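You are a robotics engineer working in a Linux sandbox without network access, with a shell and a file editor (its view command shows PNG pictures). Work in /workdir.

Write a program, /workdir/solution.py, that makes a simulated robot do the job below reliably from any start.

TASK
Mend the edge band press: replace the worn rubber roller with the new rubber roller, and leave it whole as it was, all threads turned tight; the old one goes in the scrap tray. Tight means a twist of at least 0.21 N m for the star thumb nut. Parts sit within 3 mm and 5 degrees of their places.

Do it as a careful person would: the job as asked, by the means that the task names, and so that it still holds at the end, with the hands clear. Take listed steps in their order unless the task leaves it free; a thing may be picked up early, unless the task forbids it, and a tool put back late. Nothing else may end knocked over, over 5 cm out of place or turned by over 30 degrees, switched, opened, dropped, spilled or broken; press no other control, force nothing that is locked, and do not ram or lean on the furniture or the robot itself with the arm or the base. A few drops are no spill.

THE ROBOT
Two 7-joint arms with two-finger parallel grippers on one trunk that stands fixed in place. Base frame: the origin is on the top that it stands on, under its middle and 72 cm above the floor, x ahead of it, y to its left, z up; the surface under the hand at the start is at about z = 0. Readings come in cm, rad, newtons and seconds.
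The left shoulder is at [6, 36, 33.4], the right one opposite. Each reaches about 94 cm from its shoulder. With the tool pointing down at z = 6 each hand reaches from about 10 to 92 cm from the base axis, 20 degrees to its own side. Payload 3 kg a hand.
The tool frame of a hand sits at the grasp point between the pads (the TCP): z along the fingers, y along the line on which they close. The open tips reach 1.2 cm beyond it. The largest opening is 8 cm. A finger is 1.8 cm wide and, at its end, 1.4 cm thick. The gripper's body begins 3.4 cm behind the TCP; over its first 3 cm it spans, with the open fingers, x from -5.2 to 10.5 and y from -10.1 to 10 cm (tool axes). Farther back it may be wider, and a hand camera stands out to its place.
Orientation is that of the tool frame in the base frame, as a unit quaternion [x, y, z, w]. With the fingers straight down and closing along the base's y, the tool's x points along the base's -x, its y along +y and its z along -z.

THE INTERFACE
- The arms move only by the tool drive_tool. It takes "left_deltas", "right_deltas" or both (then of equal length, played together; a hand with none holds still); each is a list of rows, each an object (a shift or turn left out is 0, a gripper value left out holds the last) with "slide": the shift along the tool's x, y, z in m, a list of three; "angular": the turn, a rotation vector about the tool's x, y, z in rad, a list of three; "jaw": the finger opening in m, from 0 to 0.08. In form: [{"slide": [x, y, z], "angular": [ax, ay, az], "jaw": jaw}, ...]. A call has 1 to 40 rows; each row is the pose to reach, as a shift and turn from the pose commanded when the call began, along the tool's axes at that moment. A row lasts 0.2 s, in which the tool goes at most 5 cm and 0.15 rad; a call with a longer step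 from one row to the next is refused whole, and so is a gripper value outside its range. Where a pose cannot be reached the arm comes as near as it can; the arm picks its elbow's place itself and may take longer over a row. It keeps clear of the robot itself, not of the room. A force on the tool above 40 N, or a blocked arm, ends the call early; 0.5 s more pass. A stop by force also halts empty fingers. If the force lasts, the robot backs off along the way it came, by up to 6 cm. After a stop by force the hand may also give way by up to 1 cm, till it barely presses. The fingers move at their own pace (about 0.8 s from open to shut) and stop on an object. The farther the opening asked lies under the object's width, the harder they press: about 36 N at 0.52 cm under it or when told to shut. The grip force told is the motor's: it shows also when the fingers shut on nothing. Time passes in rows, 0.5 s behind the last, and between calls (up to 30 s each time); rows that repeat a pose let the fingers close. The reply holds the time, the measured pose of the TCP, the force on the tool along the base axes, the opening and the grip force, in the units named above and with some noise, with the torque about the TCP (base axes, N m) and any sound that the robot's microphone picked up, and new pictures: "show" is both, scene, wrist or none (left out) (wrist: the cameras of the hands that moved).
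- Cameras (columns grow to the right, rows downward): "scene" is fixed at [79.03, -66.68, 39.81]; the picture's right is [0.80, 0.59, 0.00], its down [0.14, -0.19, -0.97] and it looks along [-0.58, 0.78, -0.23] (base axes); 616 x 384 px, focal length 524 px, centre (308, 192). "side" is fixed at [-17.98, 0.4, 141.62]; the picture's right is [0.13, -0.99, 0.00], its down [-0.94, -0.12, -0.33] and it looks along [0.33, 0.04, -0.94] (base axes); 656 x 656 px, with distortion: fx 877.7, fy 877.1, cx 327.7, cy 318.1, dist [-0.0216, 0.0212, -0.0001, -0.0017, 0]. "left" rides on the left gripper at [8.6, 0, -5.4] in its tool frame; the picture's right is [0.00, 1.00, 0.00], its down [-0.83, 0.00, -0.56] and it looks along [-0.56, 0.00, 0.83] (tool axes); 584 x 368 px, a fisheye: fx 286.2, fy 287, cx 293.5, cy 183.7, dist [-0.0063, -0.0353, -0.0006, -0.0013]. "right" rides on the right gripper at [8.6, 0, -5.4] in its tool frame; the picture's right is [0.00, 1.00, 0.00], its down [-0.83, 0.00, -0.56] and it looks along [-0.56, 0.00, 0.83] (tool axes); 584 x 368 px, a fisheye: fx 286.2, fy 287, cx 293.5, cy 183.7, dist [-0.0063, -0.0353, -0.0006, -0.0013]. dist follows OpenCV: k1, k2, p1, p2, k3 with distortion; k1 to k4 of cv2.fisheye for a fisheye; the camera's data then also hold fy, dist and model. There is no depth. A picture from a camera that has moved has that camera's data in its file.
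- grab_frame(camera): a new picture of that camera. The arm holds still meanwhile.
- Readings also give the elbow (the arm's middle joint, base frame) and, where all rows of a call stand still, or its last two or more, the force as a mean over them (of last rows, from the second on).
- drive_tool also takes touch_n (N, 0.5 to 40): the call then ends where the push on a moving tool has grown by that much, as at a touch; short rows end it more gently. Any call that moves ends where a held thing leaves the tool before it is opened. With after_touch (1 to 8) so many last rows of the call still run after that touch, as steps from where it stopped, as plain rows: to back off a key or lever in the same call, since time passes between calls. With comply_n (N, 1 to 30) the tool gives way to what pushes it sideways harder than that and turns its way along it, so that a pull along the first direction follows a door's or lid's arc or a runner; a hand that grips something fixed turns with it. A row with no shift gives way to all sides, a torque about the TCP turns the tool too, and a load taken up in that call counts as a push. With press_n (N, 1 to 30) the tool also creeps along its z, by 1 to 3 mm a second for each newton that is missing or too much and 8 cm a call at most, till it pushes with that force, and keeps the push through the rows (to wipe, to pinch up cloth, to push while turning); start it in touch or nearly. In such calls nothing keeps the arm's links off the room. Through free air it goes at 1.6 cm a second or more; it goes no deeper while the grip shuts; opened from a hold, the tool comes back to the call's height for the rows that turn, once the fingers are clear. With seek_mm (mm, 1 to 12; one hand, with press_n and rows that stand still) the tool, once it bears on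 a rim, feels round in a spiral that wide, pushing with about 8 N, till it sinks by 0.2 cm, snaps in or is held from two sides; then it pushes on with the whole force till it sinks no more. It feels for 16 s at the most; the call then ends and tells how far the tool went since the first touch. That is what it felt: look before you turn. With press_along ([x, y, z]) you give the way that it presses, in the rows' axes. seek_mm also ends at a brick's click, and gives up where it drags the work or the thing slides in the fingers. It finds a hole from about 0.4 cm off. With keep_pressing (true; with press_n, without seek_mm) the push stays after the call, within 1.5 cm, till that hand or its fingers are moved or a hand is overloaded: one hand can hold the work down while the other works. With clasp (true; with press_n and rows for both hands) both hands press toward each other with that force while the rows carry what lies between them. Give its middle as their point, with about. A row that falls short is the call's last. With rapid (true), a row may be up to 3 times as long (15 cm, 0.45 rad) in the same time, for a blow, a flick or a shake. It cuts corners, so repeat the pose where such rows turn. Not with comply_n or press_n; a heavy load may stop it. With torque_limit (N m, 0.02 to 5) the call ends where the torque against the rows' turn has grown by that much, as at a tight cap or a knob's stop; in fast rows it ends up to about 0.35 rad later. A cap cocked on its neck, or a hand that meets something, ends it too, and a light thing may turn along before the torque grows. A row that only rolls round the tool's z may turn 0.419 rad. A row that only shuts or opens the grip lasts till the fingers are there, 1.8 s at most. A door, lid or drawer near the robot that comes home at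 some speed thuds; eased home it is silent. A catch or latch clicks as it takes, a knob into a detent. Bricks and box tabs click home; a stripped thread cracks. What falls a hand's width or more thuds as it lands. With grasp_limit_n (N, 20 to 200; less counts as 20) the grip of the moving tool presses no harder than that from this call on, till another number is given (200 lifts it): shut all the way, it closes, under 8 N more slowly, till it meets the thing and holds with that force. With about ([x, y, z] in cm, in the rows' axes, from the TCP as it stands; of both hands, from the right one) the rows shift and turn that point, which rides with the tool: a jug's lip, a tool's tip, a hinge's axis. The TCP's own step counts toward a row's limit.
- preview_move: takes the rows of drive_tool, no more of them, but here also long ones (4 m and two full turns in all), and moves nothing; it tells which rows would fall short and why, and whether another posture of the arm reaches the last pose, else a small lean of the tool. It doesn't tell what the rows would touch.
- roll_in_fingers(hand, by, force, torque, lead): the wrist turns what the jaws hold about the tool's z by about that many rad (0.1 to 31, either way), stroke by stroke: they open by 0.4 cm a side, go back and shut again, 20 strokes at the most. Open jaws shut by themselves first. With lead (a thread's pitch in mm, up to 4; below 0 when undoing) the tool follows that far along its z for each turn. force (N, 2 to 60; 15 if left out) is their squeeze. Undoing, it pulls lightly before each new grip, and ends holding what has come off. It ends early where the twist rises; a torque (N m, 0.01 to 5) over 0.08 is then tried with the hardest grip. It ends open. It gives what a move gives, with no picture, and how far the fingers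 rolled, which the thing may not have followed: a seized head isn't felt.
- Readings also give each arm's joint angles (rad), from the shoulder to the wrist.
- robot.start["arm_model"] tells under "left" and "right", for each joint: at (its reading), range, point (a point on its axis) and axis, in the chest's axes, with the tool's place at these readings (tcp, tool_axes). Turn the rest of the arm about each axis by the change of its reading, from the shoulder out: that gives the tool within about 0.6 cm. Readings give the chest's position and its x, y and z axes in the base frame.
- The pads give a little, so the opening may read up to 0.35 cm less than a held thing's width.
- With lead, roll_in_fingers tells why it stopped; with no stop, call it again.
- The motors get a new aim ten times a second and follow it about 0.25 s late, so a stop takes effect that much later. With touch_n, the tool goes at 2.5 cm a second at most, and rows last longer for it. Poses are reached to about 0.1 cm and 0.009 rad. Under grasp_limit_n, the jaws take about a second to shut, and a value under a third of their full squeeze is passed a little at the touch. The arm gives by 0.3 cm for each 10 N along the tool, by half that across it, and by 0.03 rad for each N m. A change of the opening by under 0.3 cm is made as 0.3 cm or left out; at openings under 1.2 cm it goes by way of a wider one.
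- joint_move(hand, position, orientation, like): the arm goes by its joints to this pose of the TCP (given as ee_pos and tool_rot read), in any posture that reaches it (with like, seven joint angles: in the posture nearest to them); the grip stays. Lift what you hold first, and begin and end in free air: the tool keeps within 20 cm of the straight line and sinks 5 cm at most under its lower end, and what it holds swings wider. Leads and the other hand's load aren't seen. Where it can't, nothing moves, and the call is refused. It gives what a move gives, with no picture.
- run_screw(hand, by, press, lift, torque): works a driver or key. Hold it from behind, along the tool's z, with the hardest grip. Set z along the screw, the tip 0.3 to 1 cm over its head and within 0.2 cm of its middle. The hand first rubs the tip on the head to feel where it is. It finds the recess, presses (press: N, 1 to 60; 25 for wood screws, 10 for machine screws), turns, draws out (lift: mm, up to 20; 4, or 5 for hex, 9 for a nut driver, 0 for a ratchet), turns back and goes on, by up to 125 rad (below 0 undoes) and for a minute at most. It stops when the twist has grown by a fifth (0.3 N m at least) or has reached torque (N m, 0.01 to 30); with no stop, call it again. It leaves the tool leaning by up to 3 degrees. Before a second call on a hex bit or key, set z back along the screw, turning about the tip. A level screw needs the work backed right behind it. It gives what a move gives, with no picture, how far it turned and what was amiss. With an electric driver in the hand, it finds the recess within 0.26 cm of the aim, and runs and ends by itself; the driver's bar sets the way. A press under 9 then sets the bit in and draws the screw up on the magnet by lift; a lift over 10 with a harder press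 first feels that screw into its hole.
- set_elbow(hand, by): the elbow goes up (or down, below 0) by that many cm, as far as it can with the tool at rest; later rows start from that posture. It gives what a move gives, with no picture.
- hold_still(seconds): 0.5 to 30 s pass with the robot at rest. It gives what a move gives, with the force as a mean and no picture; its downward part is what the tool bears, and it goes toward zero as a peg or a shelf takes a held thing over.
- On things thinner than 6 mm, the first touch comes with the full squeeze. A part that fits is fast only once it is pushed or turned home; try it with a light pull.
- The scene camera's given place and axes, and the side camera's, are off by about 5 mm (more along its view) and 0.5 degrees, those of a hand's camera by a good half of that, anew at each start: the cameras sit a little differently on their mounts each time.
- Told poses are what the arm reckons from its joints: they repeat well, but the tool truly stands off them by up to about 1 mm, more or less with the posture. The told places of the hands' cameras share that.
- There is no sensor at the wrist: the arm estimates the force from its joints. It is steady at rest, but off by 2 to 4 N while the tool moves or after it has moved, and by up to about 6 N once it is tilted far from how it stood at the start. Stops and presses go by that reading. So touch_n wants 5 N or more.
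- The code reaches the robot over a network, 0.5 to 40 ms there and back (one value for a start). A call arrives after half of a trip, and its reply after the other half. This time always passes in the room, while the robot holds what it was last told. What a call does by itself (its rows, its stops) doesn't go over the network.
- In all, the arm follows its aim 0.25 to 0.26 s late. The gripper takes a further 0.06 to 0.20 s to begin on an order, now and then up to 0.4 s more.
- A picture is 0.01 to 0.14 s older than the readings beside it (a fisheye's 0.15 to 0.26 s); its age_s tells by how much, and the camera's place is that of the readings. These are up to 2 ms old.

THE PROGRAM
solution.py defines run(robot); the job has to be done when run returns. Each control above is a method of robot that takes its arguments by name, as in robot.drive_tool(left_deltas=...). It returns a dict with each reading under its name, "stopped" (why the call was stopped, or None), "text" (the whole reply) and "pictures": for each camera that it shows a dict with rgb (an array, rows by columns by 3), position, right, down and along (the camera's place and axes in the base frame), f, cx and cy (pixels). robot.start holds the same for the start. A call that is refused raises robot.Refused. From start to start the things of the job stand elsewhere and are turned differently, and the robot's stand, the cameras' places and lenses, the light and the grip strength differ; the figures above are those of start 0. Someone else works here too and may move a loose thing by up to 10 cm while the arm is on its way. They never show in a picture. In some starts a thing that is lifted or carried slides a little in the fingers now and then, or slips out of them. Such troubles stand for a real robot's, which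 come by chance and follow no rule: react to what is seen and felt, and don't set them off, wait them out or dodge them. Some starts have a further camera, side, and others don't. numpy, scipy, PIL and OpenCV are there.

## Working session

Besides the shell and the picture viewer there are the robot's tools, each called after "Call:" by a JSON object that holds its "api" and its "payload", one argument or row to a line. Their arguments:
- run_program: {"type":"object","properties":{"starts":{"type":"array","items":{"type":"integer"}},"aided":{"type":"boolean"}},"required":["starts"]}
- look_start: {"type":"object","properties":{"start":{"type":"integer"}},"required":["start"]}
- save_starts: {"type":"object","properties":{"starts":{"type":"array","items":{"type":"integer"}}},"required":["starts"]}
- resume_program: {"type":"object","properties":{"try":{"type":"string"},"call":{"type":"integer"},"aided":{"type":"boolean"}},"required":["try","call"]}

Start 0 reads:
time: 0.0
left_ee_pos: [60.17, 31.46, 37.97]
left_tool_rot: [0.0, 1.0, 0.0, 0.0]
left_force: [0.0, 0.0, 0.0]
left_wrist_torque: [0.0, 0.0, 0.0]
left_finger_gap: 7.99
left_finger_force: 0.0
left_joint angles: [0.065, -0.044, 0.019, 1.997, 0.002, 1.189, 0.084]
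left_elbow: [12.78, 35.4, 65.3]
right_ee_pos: [64.2, -13.93, 40.53]
right_tool_rot: [0.0, 1.0, 0.0, 0.0]
right_force: [0.0, 0.0, 0.0]
right_wrist_torque: [0.0, 0.0, 0.0]
right_finger_gap: 7.99
right_finger_force: 0.1
right_joint angles: [0.298, 0.194, 0.072, 1.628, -0.014, 1.318, 0.372]
right_elbow: [19.39, -31.3, 62.79]
chest position: [-0.01, 0.01, 33.38]
chest axes: [[1.0, 0.0, 0.0], [0.0, 1.0, 0.0], [0.0, 0.0, 1.0]]
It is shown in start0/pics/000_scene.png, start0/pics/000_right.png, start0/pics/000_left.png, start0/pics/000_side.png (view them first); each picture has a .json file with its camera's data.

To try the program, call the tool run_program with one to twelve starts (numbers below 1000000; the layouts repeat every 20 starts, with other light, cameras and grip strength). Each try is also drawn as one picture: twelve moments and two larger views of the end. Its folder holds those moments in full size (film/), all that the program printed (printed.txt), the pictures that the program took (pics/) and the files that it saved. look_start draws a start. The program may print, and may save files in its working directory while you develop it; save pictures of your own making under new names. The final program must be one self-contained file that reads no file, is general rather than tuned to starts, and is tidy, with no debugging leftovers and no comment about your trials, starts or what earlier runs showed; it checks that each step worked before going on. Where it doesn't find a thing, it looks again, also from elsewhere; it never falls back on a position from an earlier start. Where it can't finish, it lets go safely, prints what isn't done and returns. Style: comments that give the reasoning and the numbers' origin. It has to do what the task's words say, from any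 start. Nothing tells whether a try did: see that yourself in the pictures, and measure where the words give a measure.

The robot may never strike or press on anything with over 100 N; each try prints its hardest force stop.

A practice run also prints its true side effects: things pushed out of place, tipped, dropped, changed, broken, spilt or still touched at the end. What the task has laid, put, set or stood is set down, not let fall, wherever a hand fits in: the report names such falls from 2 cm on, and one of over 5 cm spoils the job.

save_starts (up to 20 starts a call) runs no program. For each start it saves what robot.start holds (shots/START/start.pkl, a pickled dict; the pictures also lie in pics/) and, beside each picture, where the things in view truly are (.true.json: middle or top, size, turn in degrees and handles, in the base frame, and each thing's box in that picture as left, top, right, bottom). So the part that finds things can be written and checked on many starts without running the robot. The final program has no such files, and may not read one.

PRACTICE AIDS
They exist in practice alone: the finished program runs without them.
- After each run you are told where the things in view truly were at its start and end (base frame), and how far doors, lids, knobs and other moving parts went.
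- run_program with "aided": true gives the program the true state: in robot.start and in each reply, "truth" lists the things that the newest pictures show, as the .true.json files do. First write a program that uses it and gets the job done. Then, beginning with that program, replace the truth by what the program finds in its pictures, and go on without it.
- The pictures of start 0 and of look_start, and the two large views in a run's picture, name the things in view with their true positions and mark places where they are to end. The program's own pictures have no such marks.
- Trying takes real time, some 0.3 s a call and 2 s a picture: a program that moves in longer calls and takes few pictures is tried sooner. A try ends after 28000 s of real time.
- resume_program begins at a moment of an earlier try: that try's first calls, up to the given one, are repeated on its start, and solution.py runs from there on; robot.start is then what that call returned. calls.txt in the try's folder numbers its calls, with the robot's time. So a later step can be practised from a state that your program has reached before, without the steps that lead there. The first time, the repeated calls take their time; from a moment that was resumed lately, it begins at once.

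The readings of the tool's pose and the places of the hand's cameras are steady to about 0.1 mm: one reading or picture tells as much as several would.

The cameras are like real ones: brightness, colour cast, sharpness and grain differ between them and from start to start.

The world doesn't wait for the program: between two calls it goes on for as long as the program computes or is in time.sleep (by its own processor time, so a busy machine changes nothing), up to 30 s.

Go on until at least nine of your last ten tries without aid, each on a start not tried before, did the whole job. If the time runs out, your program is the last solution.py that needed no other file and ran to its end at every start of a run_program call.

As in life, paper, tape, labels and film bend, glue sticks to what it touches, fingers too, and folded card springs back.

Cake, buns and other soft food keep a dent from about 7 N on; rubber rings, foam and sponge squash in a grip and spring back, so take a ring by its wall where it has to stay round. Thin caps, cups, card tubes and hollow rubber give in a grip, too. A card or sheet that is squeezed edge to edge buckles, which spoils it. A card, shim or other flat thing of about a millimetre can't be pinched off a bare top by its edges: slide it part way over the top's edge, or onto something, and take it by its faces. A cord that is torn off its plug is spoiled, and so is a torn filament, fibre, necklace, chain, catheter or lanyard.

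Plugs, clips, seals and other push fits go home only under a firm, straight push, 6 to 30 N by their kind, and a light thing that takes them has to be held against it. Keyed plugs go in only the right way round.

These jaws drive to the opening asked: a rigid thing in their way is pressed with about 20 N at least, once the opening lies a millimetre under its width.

```bash
cd /workdir; ls -laR . | head -60; for f in start0/pics/*.json; do echo $f; cat $f; echo; done; nproc; free -g; python -c "import cv2, scipy, numpy; print(cv2.__version__, scipy.__version__, numpy.__version__)"
```

```text
.:
total 16
drwxr-xr-x  4 agent agent 4096 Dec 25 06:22 .
drwxr-xr-x 22 root  root  4096 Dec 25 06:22 ..
drwxr-xr-x  2 agent agent 4096 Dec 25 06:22 pics
drwxr-xr-x  3 agent agent 4096 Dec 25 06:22 start0

./pics:
total 8
drwxr-xr-x 2 agent agent 4096 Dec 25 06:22 .
drwxr-xr-x 4 agent agent 4096 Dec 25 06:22 ..

./start0:
total 12
drwxr-xr-x 3 agent agent 4096 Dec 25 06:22 .
drwxr-xr-x 4 agent agent 4096 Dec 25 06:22 ..
drwxr-xr-x 2 agent agent 4096 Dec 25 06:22 pics

./start0/pics:
total 1648
drwxr-xr-x 2 agent agent   4096 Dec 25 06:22 .
drwxr-xr-x 3 agent agent   4096 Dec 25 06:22 ..
-rw-r--r-- 1 agent agent    271 Jan  1  1970 000_left.json
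-rw-r--r-- 1 agent agent 310274 Jan  1  1970 000_left.png
-rw-r--r-- 1 agent agent    271 Jan  1  1970 000_right.json
-rw-r--r-- 1 agent agent 316346 Jan  1  1970 000_right.png
-rw-r--r-- 1 agent agent    193 Jan  1  1970 000_scene.json
-rw-r--r-- 1 agent agent 371813 Jan  1  1970 000_scene.png
-rw-r--r-- 1 agent agent    274 Jan  1  1970 000_side.json
-rw-r--r-- 1 agent agent 657779 Jan  1  1970 000_side.png
start0/pics/000_left.json
{"position": [51.5, 31.34, 43.41], "right": [-0.0015, 1.0, -0.0004], "down": [0.8266, 0.0015, 0.5628], "along": [0.5628, 0.0005, -0.8266], "f": 286.2, "cx": 293.5, "cy": 183.7, "fy": 287.0, "dist": [-0.0063, -0.0353, -0.0006, -0.0013], "model": "fisheye", "age_s": 0.163}
start0/pics/000_right.json
{"position": [55.63, -14.02, 45.84], "right": [-0.0009, 1.0, -0.0003], "down": [0.8264, 0.0008, 0.563], "along": [0.563, 0.0003, -0.8264], "f": 286.2, "cx": 293.5, "cy": 183.7, "fy": 287.0, "dist": [-0.0063, -0.0353, -0.0006, -0.0013], "model": "fisheye", "age_s": 0.199}
start0/pics/000_scene.json
{"position": [79.03, -66.68, 39.81], "right": [0.8043, 0.5942, 0.0], "down": [0.139, -0.1882, -0.9723], "along": [-0.5777, 0.782, -0.2339], "f": 523.5, "cx": 308.0, "cy": 192.0, "age_s": 0.029}
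start0/pics/000_side.json
{"position": [-17.98, 0.4, 141.62], "right": [0.1284, -0.9917, 0.0], "down": [-0.9369, -0.1213, -0.3278], "along": [0.3251, 0.0421, -0.9447], "f": 877.7, "cx": 327.7, "cy": 318.1, "fy": 877.1, "dist": [-0.0216, 0.0212, -0.0001, -0.0017, 0], "model": "radial", "age_s": 0.03}
2
               total        used        free      shared  buff/cache   available
Mem:               3           0           3           0           0           3
Swap:              0           0           0
4.12.0 1.16.1 2.3.5
```

View /workdir/start0/pics/000_scene.png

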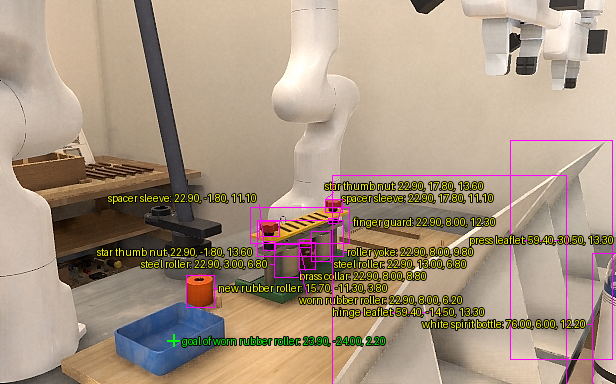

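View /workdir/start0/pics/000_right.png

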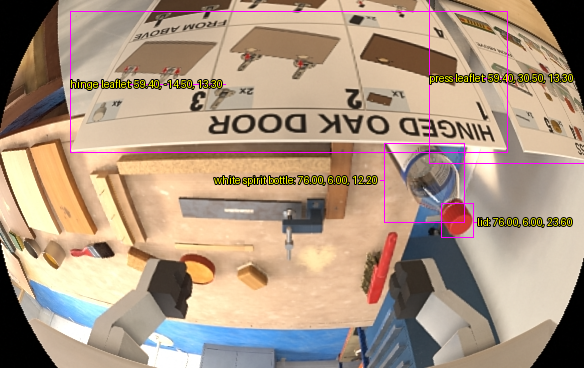

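View /workdir/start0/pics/000_left.png

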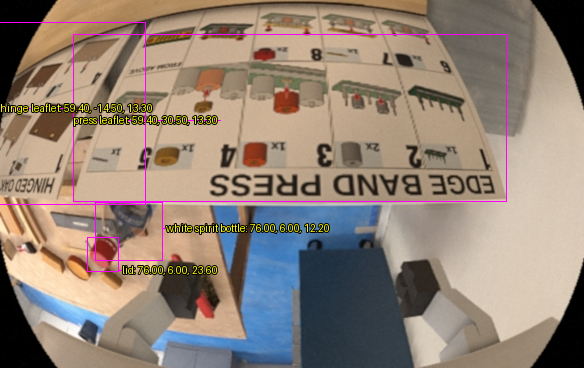

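View /workdir/start0/pics/000_side.png

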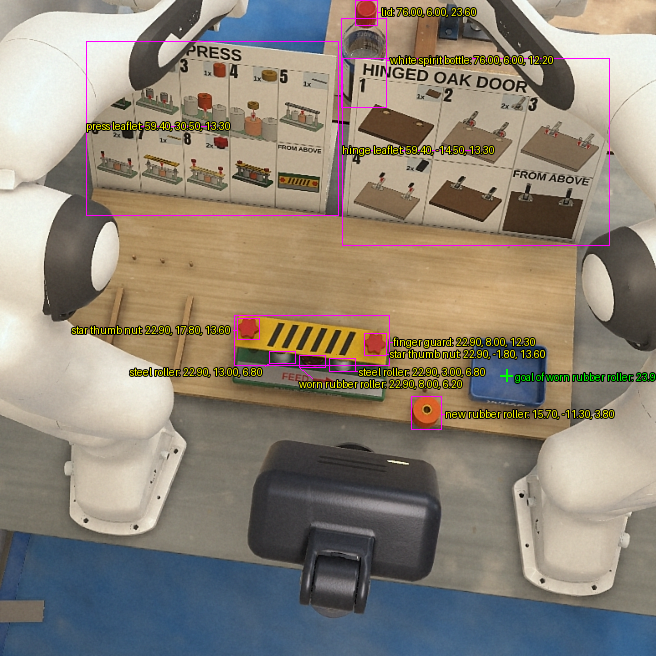

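Call:
{"api": "save_starts", "payload": {
  "starts": [0,1,2,3,4,5,6,7,8,9,10,11,12,13,14,15,16,17,18,19]
}}

```text
shots/0: start.pkl, pics/000_scene.true.json, pics/000_right.true.json, pics/000_left.true.json, pics/000_side.true.json
shots/1: start.pkl, pics/000_scene.true.json, pics/000_right.true.json, pics/000_left.true.json, pics/000_side.true.json
shots/2: start.pkl, pics/000_scene.true.json, pics/000_right.true.json, pics/000_left.true.json, pics/000_side.true.json
shots/3: start.pkl, pics/000_scene.true.json, pics/000_right.true.json, pics/000_left.true.json, pics/000_side.true.json
shots/4: start.pkl, pics/000_scene.true.json, pics/000_right.true.json, pics/000_left.true.json, pics/000_side.true.json
shots/5: start.pkl, pics/000_scene.true.json, pics/000_right.true.json, pics/000_left.true.json, pics/000_side.true.json
shots/6: start.pkl, pics/000_scene.true.json, pics/000_right.true.json, pics/000_left.true.json, pics/000_side.true.json
shots/7: start.pkl, pics/000_scene.true.json, pics/000_right.true.json, pics/000_left.true.json, pics/000_side.true.json
shots/8: start.pkl, pics/000_scene.true.json, pics/000_right.true.json, pics/000_left.true.json, pics/000_side.true.json
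shots/9: start.pkl, pics/000_scene.true.json, pics/000_right.true.json, pics/000_left.true.json, pics/000_side.true.json
shots/10: start.pkl, pics/000_scene.true.json, pics/000_right.true.json, pics/000_left.true.json, pics/000_side.true.json
shots/11: start.pkl, pics/000_scene.true.json, pics/000_right.true.json, pics/000_left.true.json, pics/000_side.true.json
shots/12: start.pkl, pics/000_scene.true.json, pics/000_right.true.json, pics/000_left.true.json, pics/000_side.true.json
shots/13: start.pkl, pics/000_scene.true.json, pics/000_right.true.json, pics/000_left.true.json, pics/000_side.true.json
shots/14: start.pkl, pics/000_scene.true.json, pics/000_right.true.json, pics/000_left.true.json, pics/000_side.true.json
shots/15: start.pkl, pics/000_scene.true.json, pics/000_right.true.json, pics/000_left.true.json, pics/000_side.true.json
shots/16: start.pkl, pics/000_scene.true.json, pics/000_right.true.json, pics/000_left.true.json, pics/000_side.true.json
shots/17: start.pkl, pics/000_scene.true.json, pics/000_right.true.json, pics/000_left.true.json, pics/000_side.true.json
shots/18: start.pkl, pics/000_scene.true.json, pics/000_right.true.json, pics/000_left.true.json, pics/000_side.true.json
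shots/19: start.pkl, pics/000_scene.true.json, pics/000_right.true.json, pics/000_left.true.json, pics/000_side.true.json
```

```bash
cd /workdir; ls shots/0 shots/0/pics; cat shots/0/pics/000_side.true.json; echo; python -c "
import pickle
d=pickle.load(open('shots/0/start.pkl','rb'))
for k,v in d.items():
    if k=='pictures':
        for c,p in v.items(): print(c,{a:(b if a!='rgb' else b.shape) for a,b in p.items()})
    else: print(k,repr(v))
"
```

```text
shots/0:
pics
start.pkl

shots/0/pics:
000_left.json
000_left.png
000_left.true.json
000_right.json
000_right.png
000_right.true.json
000_scene.json
000_scene.png
000_scene.true.json
000_side.json
000_side.png
000_side.true.json
{"time_s": 0.0, "things": [{"name": "steel roller", "centre": [22.9, 13.0, 6.8], "size": [4.4, 4.2, 5.2], "yaw": -90.0, "tilt": 0, "foot_top_z": [4.2, 9.4], "box": [269, 351, 295, 363]}, {"name": "steel roller", "centre": [22.9, 3.0, 6.8], "size": [4.4, 4.2, 5.2], "yaw": -90.0, "tilt": 0, "foot_top_z": [4.2, 9.4], "box": [329, 358, 355, 371]}, {"name": "new rubber roller", "centre": [15.7, -11.3, 3.8], "size": [4.4, 4.4, 4.0], "yaw": 124.0, "tilt": 0, "foot_top_z": [1.8, 5.8], "box": [411, 396, 441, 429]}, {"name": "brass collar", "centre": [22.9, 8.0, 8.8], "size": [2.8, 2.7, 1.2], "yaw": -90.0, "tilt": 0, "foot_top_z": [8.2, 9.4]}, {"name": "roller yoke", "centre": [22.9, 8.0, 9.8], "size": [22.8, 2.8, 0.8], "yaw": -90.0, "tilt": 0, "foot_top_z": [9.4, 10.2]}, {"name": "spacer sleeve", "centre": [22.9, 17.8, 11.1], "size": [2.0, 1.9, 1.8], "yaw": -90.0, "tilt": 0, "foot_top_z": [10.2, 12.0]}, {"name": "spacer sleeve", "centre": [22.9, -1.8, 11.1], "size": [2.0, 1.9, 1.8], "yaw": -90.0, "tilt": 0, "foot_top_z": [10.2, 12.0]}, {"name": "finger guard", "centre": [22.9, 8.0, 12.3], "size":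 [23.6, 5.2, 0.5], "yaw": -90.0, "tilt": 0, "foot_top_z": [12.0, 12.5], "box": [234, 315, 389, 365]}, {"name": "star thumb nut", "centre": [22.9, 17.8, 13.6], "size": [3.2, 3.2, 2.1], "yaw": -90.0, "tilt": 0, "foot_top_z": [12.5, 14.6], "box": [237, 318, 259, 339]}, {"name": "star thumb nut", "centre": [22.9, -1.8, 13.6], "size": [3.2, 3.2, 2.1], "yaw": -90.0, "tilt": 0, "foot_top_z": [12.5, 14.6], "box": [364, 333, 386, 355]}, {"name": "worn rubber roller", "centre": [22.9, 8.0, 6.2], "size": [4.4, 4.4, 4.0], "yaw": -90.0, "tilt": 0, "foot_top_z": [4.2, 8.2], "box": [299, 355, 325, 367]}, {"name": "scrap", "top": [23.9, -24.0, 2.2], "size": [11.4, 9.4], "yaw": -90.0}, {"name": "lid", "centre": [76.0, 6.0, 23.6], "size": [3.5, 3.5, 2.2], "yaw": 70.0, "tilt": 0, "foot_top_z": [22.5, 24.7], "box": [355, 0, 377, 25]}, {"name": "press leaflet", "centre": [59.4, 30.5, 13.3], "size": [42.0, 19.3, 26.5], "yaw": -90.0, "tilt": 0, "foot_top_z": [0.0, 26.5], "box": [86, 41, 338, 215]}, {"name": "hinge leaflet", "centre": [59.4, -14.5, 13.3], "size": [42.0, 19.3, 26.5], "yaw": -90.0, "tilt": 0, "foot_top_z": [0.0, 26.5], "box": [342, 58, 609, 245]}, {"name": "white spirit bottle", "centre": [76.0, 6.0, 12.2], "size": [7.6, 7.6, 24.3], "yaw": 70.0, "tilt": 0, "foot_top_z": [0.0, 24.3], "box": [341, 18, 386, 107]}]}
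stopped None
text 'time: 0.0\nleft_ee_pos: [60.17, 31.46, 37.97]\nleft_tool_rot: [0.0, 1.0, 0.0, 0.0]\nleft_force: [0.0, 0.0, 0.0]\nleft_wrist_torque: [0.0, 0.0, 0.0]\nleft_finger_gap: 7.99\nleft_finger_force: 0.0\nleft_joint angles: [0.065, -0.044, 0.019, 1.997, 0.002, 1.189, 0.084]\nleft_elbow: [12.78, 35.4, 65.3]\nright_ee_pos: [64.2, -13.93, 40.53]\nright_tool_rot: [0.0, 1.0, 0.0, 0.0]\nright_force: [0.0, 0.0, 0.0]\nright_wrist_torque: [0.0, 0.0, 0.0]\nright_finger_gap: 7.99\nright_finger_force: 0.1\nright_joint angles: [0.298, 0.194, 0.072, 1.628, -0.014, 1.318, 0.372]\nright_elbow: [19.39, -31.3, 62.79]\nchest position: [-0.01, 0.01, 33.38]\nchest axes: [[1.0, 0.0, 0.0], [0.0, 1.0, 0.0], [0.0, 0.0, 1.0]]'
time 0.0
left_ee_pos [60.17, 31.46, 37.97]
left_tool_rot [0.0, 1.0, 0.0, 0.0]
left_force [0.0, 0.0, 0.0]
left_wrist_torque [0.0, 0.0, 0.0]
left_finger_gap 7.99
left_finger_force 0.0
left_joint angles [0.065, -0.044, 0.019, 1.997, 0.002, 1.189, 0.084]
left_elbow [12.78, 35.4, 65.3]
right_ee_pos [64.2, -13.93, 40.53]
right_tool_rot [0.0, 1.0, 0.0, 0.0]
right_force [0.0, 0.0, 0.0]
right_wrist_torque [0.0, 0.0, 0.0]
right_finger_gap 7.99
right_finger_force 0.1
right_joint angles [0.298, 0.194, 0.072, 1.628, -0.014, 1.318, 0.372]
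right_elbow [19.39, -31.3, 62.79]
chest position [-0.01, 0.01, 33.38]
chest axes [[1.0, 0.0, 0.0], [0.0, 1.0, 0.0], [0.0, 0.0, 1.0]]
scene {'position': array([ 79.03, -66.68,  39.81]), 'right': array([0.8043, 0.5942, 0.    ]), 'down': array([ 0.139 , -0.1882, -0.9723]), 'along': array([-0.5777,  0.782 , -0.2339]), 'f': 523.5, 'cx': 308.0, 'cy': 192.0, 'age_s': 0.029, 'rgb': (384, 616, 3)}
right {'position': array([ 55.63, -14.02,  45.84]), 'right': array([-9.e-04,  1.e+00, -3.e-04]), 'down': array([8.264e-01, 8.000e-04, 5.630e-01]), 'along': array([ 5.630e-01,  3.000e-04, -8.264e-01]), 'f': 286.2, 'cx': 293.5, 'cy': 183.7, 'fy': 287.0, 'dist': array([-0.0063, -0.0353, -0.0006, -0.0013]), 'model': 'fisheye', 'age_s': 0.199, 'rgb': (368, 584, 3)}
left {'position': array([51.5 , 31.34, 43.41]), 'right': array([-1.5e-03,  1.0e+00, -4.0e-04]), 'down': array([0.8266, 0.0015, 0.5628]), 'along': array([ 5.628e-01,  5.000e-04, -8.266e-01]), 'f': 286.2, 'cx': 293.5, 'cy': 183.7, 'fy': 287.0, 'dist': array([-0.0063, -0.0353, -0.0006, -0.0013]), 'model': 'fisheye', 'age_s': 0.163, 'rgb': (368, 584, 3)}
side {'position': array([-17.98,   0.4 , 141.62]), 'right': array([ 0.1284, -0.9917,  0.    ]), 'down': array([-0.9369, -0.1213, -0.3278]), 'along': array([ 0.3251,  0.0421, -0.9447]), 'f': 877.7, 'cx': 327.7, 'cy': 318.1, 'fy': 877.1, 'dist': array([-0.0216,  0.0212, -0.0001, -0.0017,  0.    ]), 'model': 'radial', 'age_s': 0.03, 'rgb': (656, 656, 3)}
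arm_model {'left': {'at': [0.06405, -0.04398, 0.01972, 1.99648, 0.00105, 1.18892, 0.08395], 'range': [[-2.86234, 2.86234], [-1.72788, 1.72788], [-2.86234, 2.86234], [0.10472, 3.03687], [-2.86234, 2.86234], [-0.57596, 3.12414], [-3.64774, 2.07694]], 'point': [[6.0, 36.0, 0.0], [6.0, 36.0, 0.0], [4.61, 36.09, 31.57], [12.83, 35.4, 31.94], [51.4, 32.17, 25.29], [51.4, 32.17, 25.29], [60.17, 31.44, 14.59]], 'axis': [[0.0, 0.0, -1.0], [0.0639, 0.998, 0.0], [0.0438, -0.0028, -0.999], [0.0836, 0.9965, 0.0009], [-0.9248, 0.0772, 0.3725], [0.0832, 0.9965, -0.0001], [-0.0001, 0.0001, 1.0]], 'slides': [False, False, False, False, False, False, False], 'tcp': [60.17, 31.44, 4.59], 'tool_axes': [[-1.0, -0.0007, -0.0001], [-0.0007, 1.0, -0.0001], [0.0001, -0.0001, -1.0]]}, 'right': {'at': [0.29863, 0.19443, 0.07103, 1.62892, -0.01414, 1.31842, 0.37193], 'range': [[-2.86234, 2.86234], [-1.72788, 1.72788], [-2.86234, 2.86234], [0.10472, 3.03687], [-2.86234, 2.86234], [-0.57596, 3.12414], [-3.64774, 2.07694]], 'point': [[6.0, -36.0, 0.0], [6.0, -36.0, 0.0], [11.83, -34.2, 31.01], [19.38, -31.27, 29.42], [55.98, -17.13, 27.83], [55.98, -17.13, 27.83], [64.19, -13.93, 17.14]], 'axis': [[0.0, 0.0, 1.0], [-0.2941, 0.9558, 0.0], [0.1846, 0.0568, 0.9812], [-0.3599, 0.9329, 0.0137], [0.9023, 0.3517, -0.2493], [-0.3632, 0.9317, 0.0], [0.0003, 0.0001, -1.0]], 'slides': [False, False, False, False, False, False, False], 'tcp': [64.19, -13.93, 7.14], 'tool_axes': [[-1.0, 0.0002, -0.0003], [0.0002, 1.0, 0.0001], [0.0003, 0.0001, -1.0]]}}
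```

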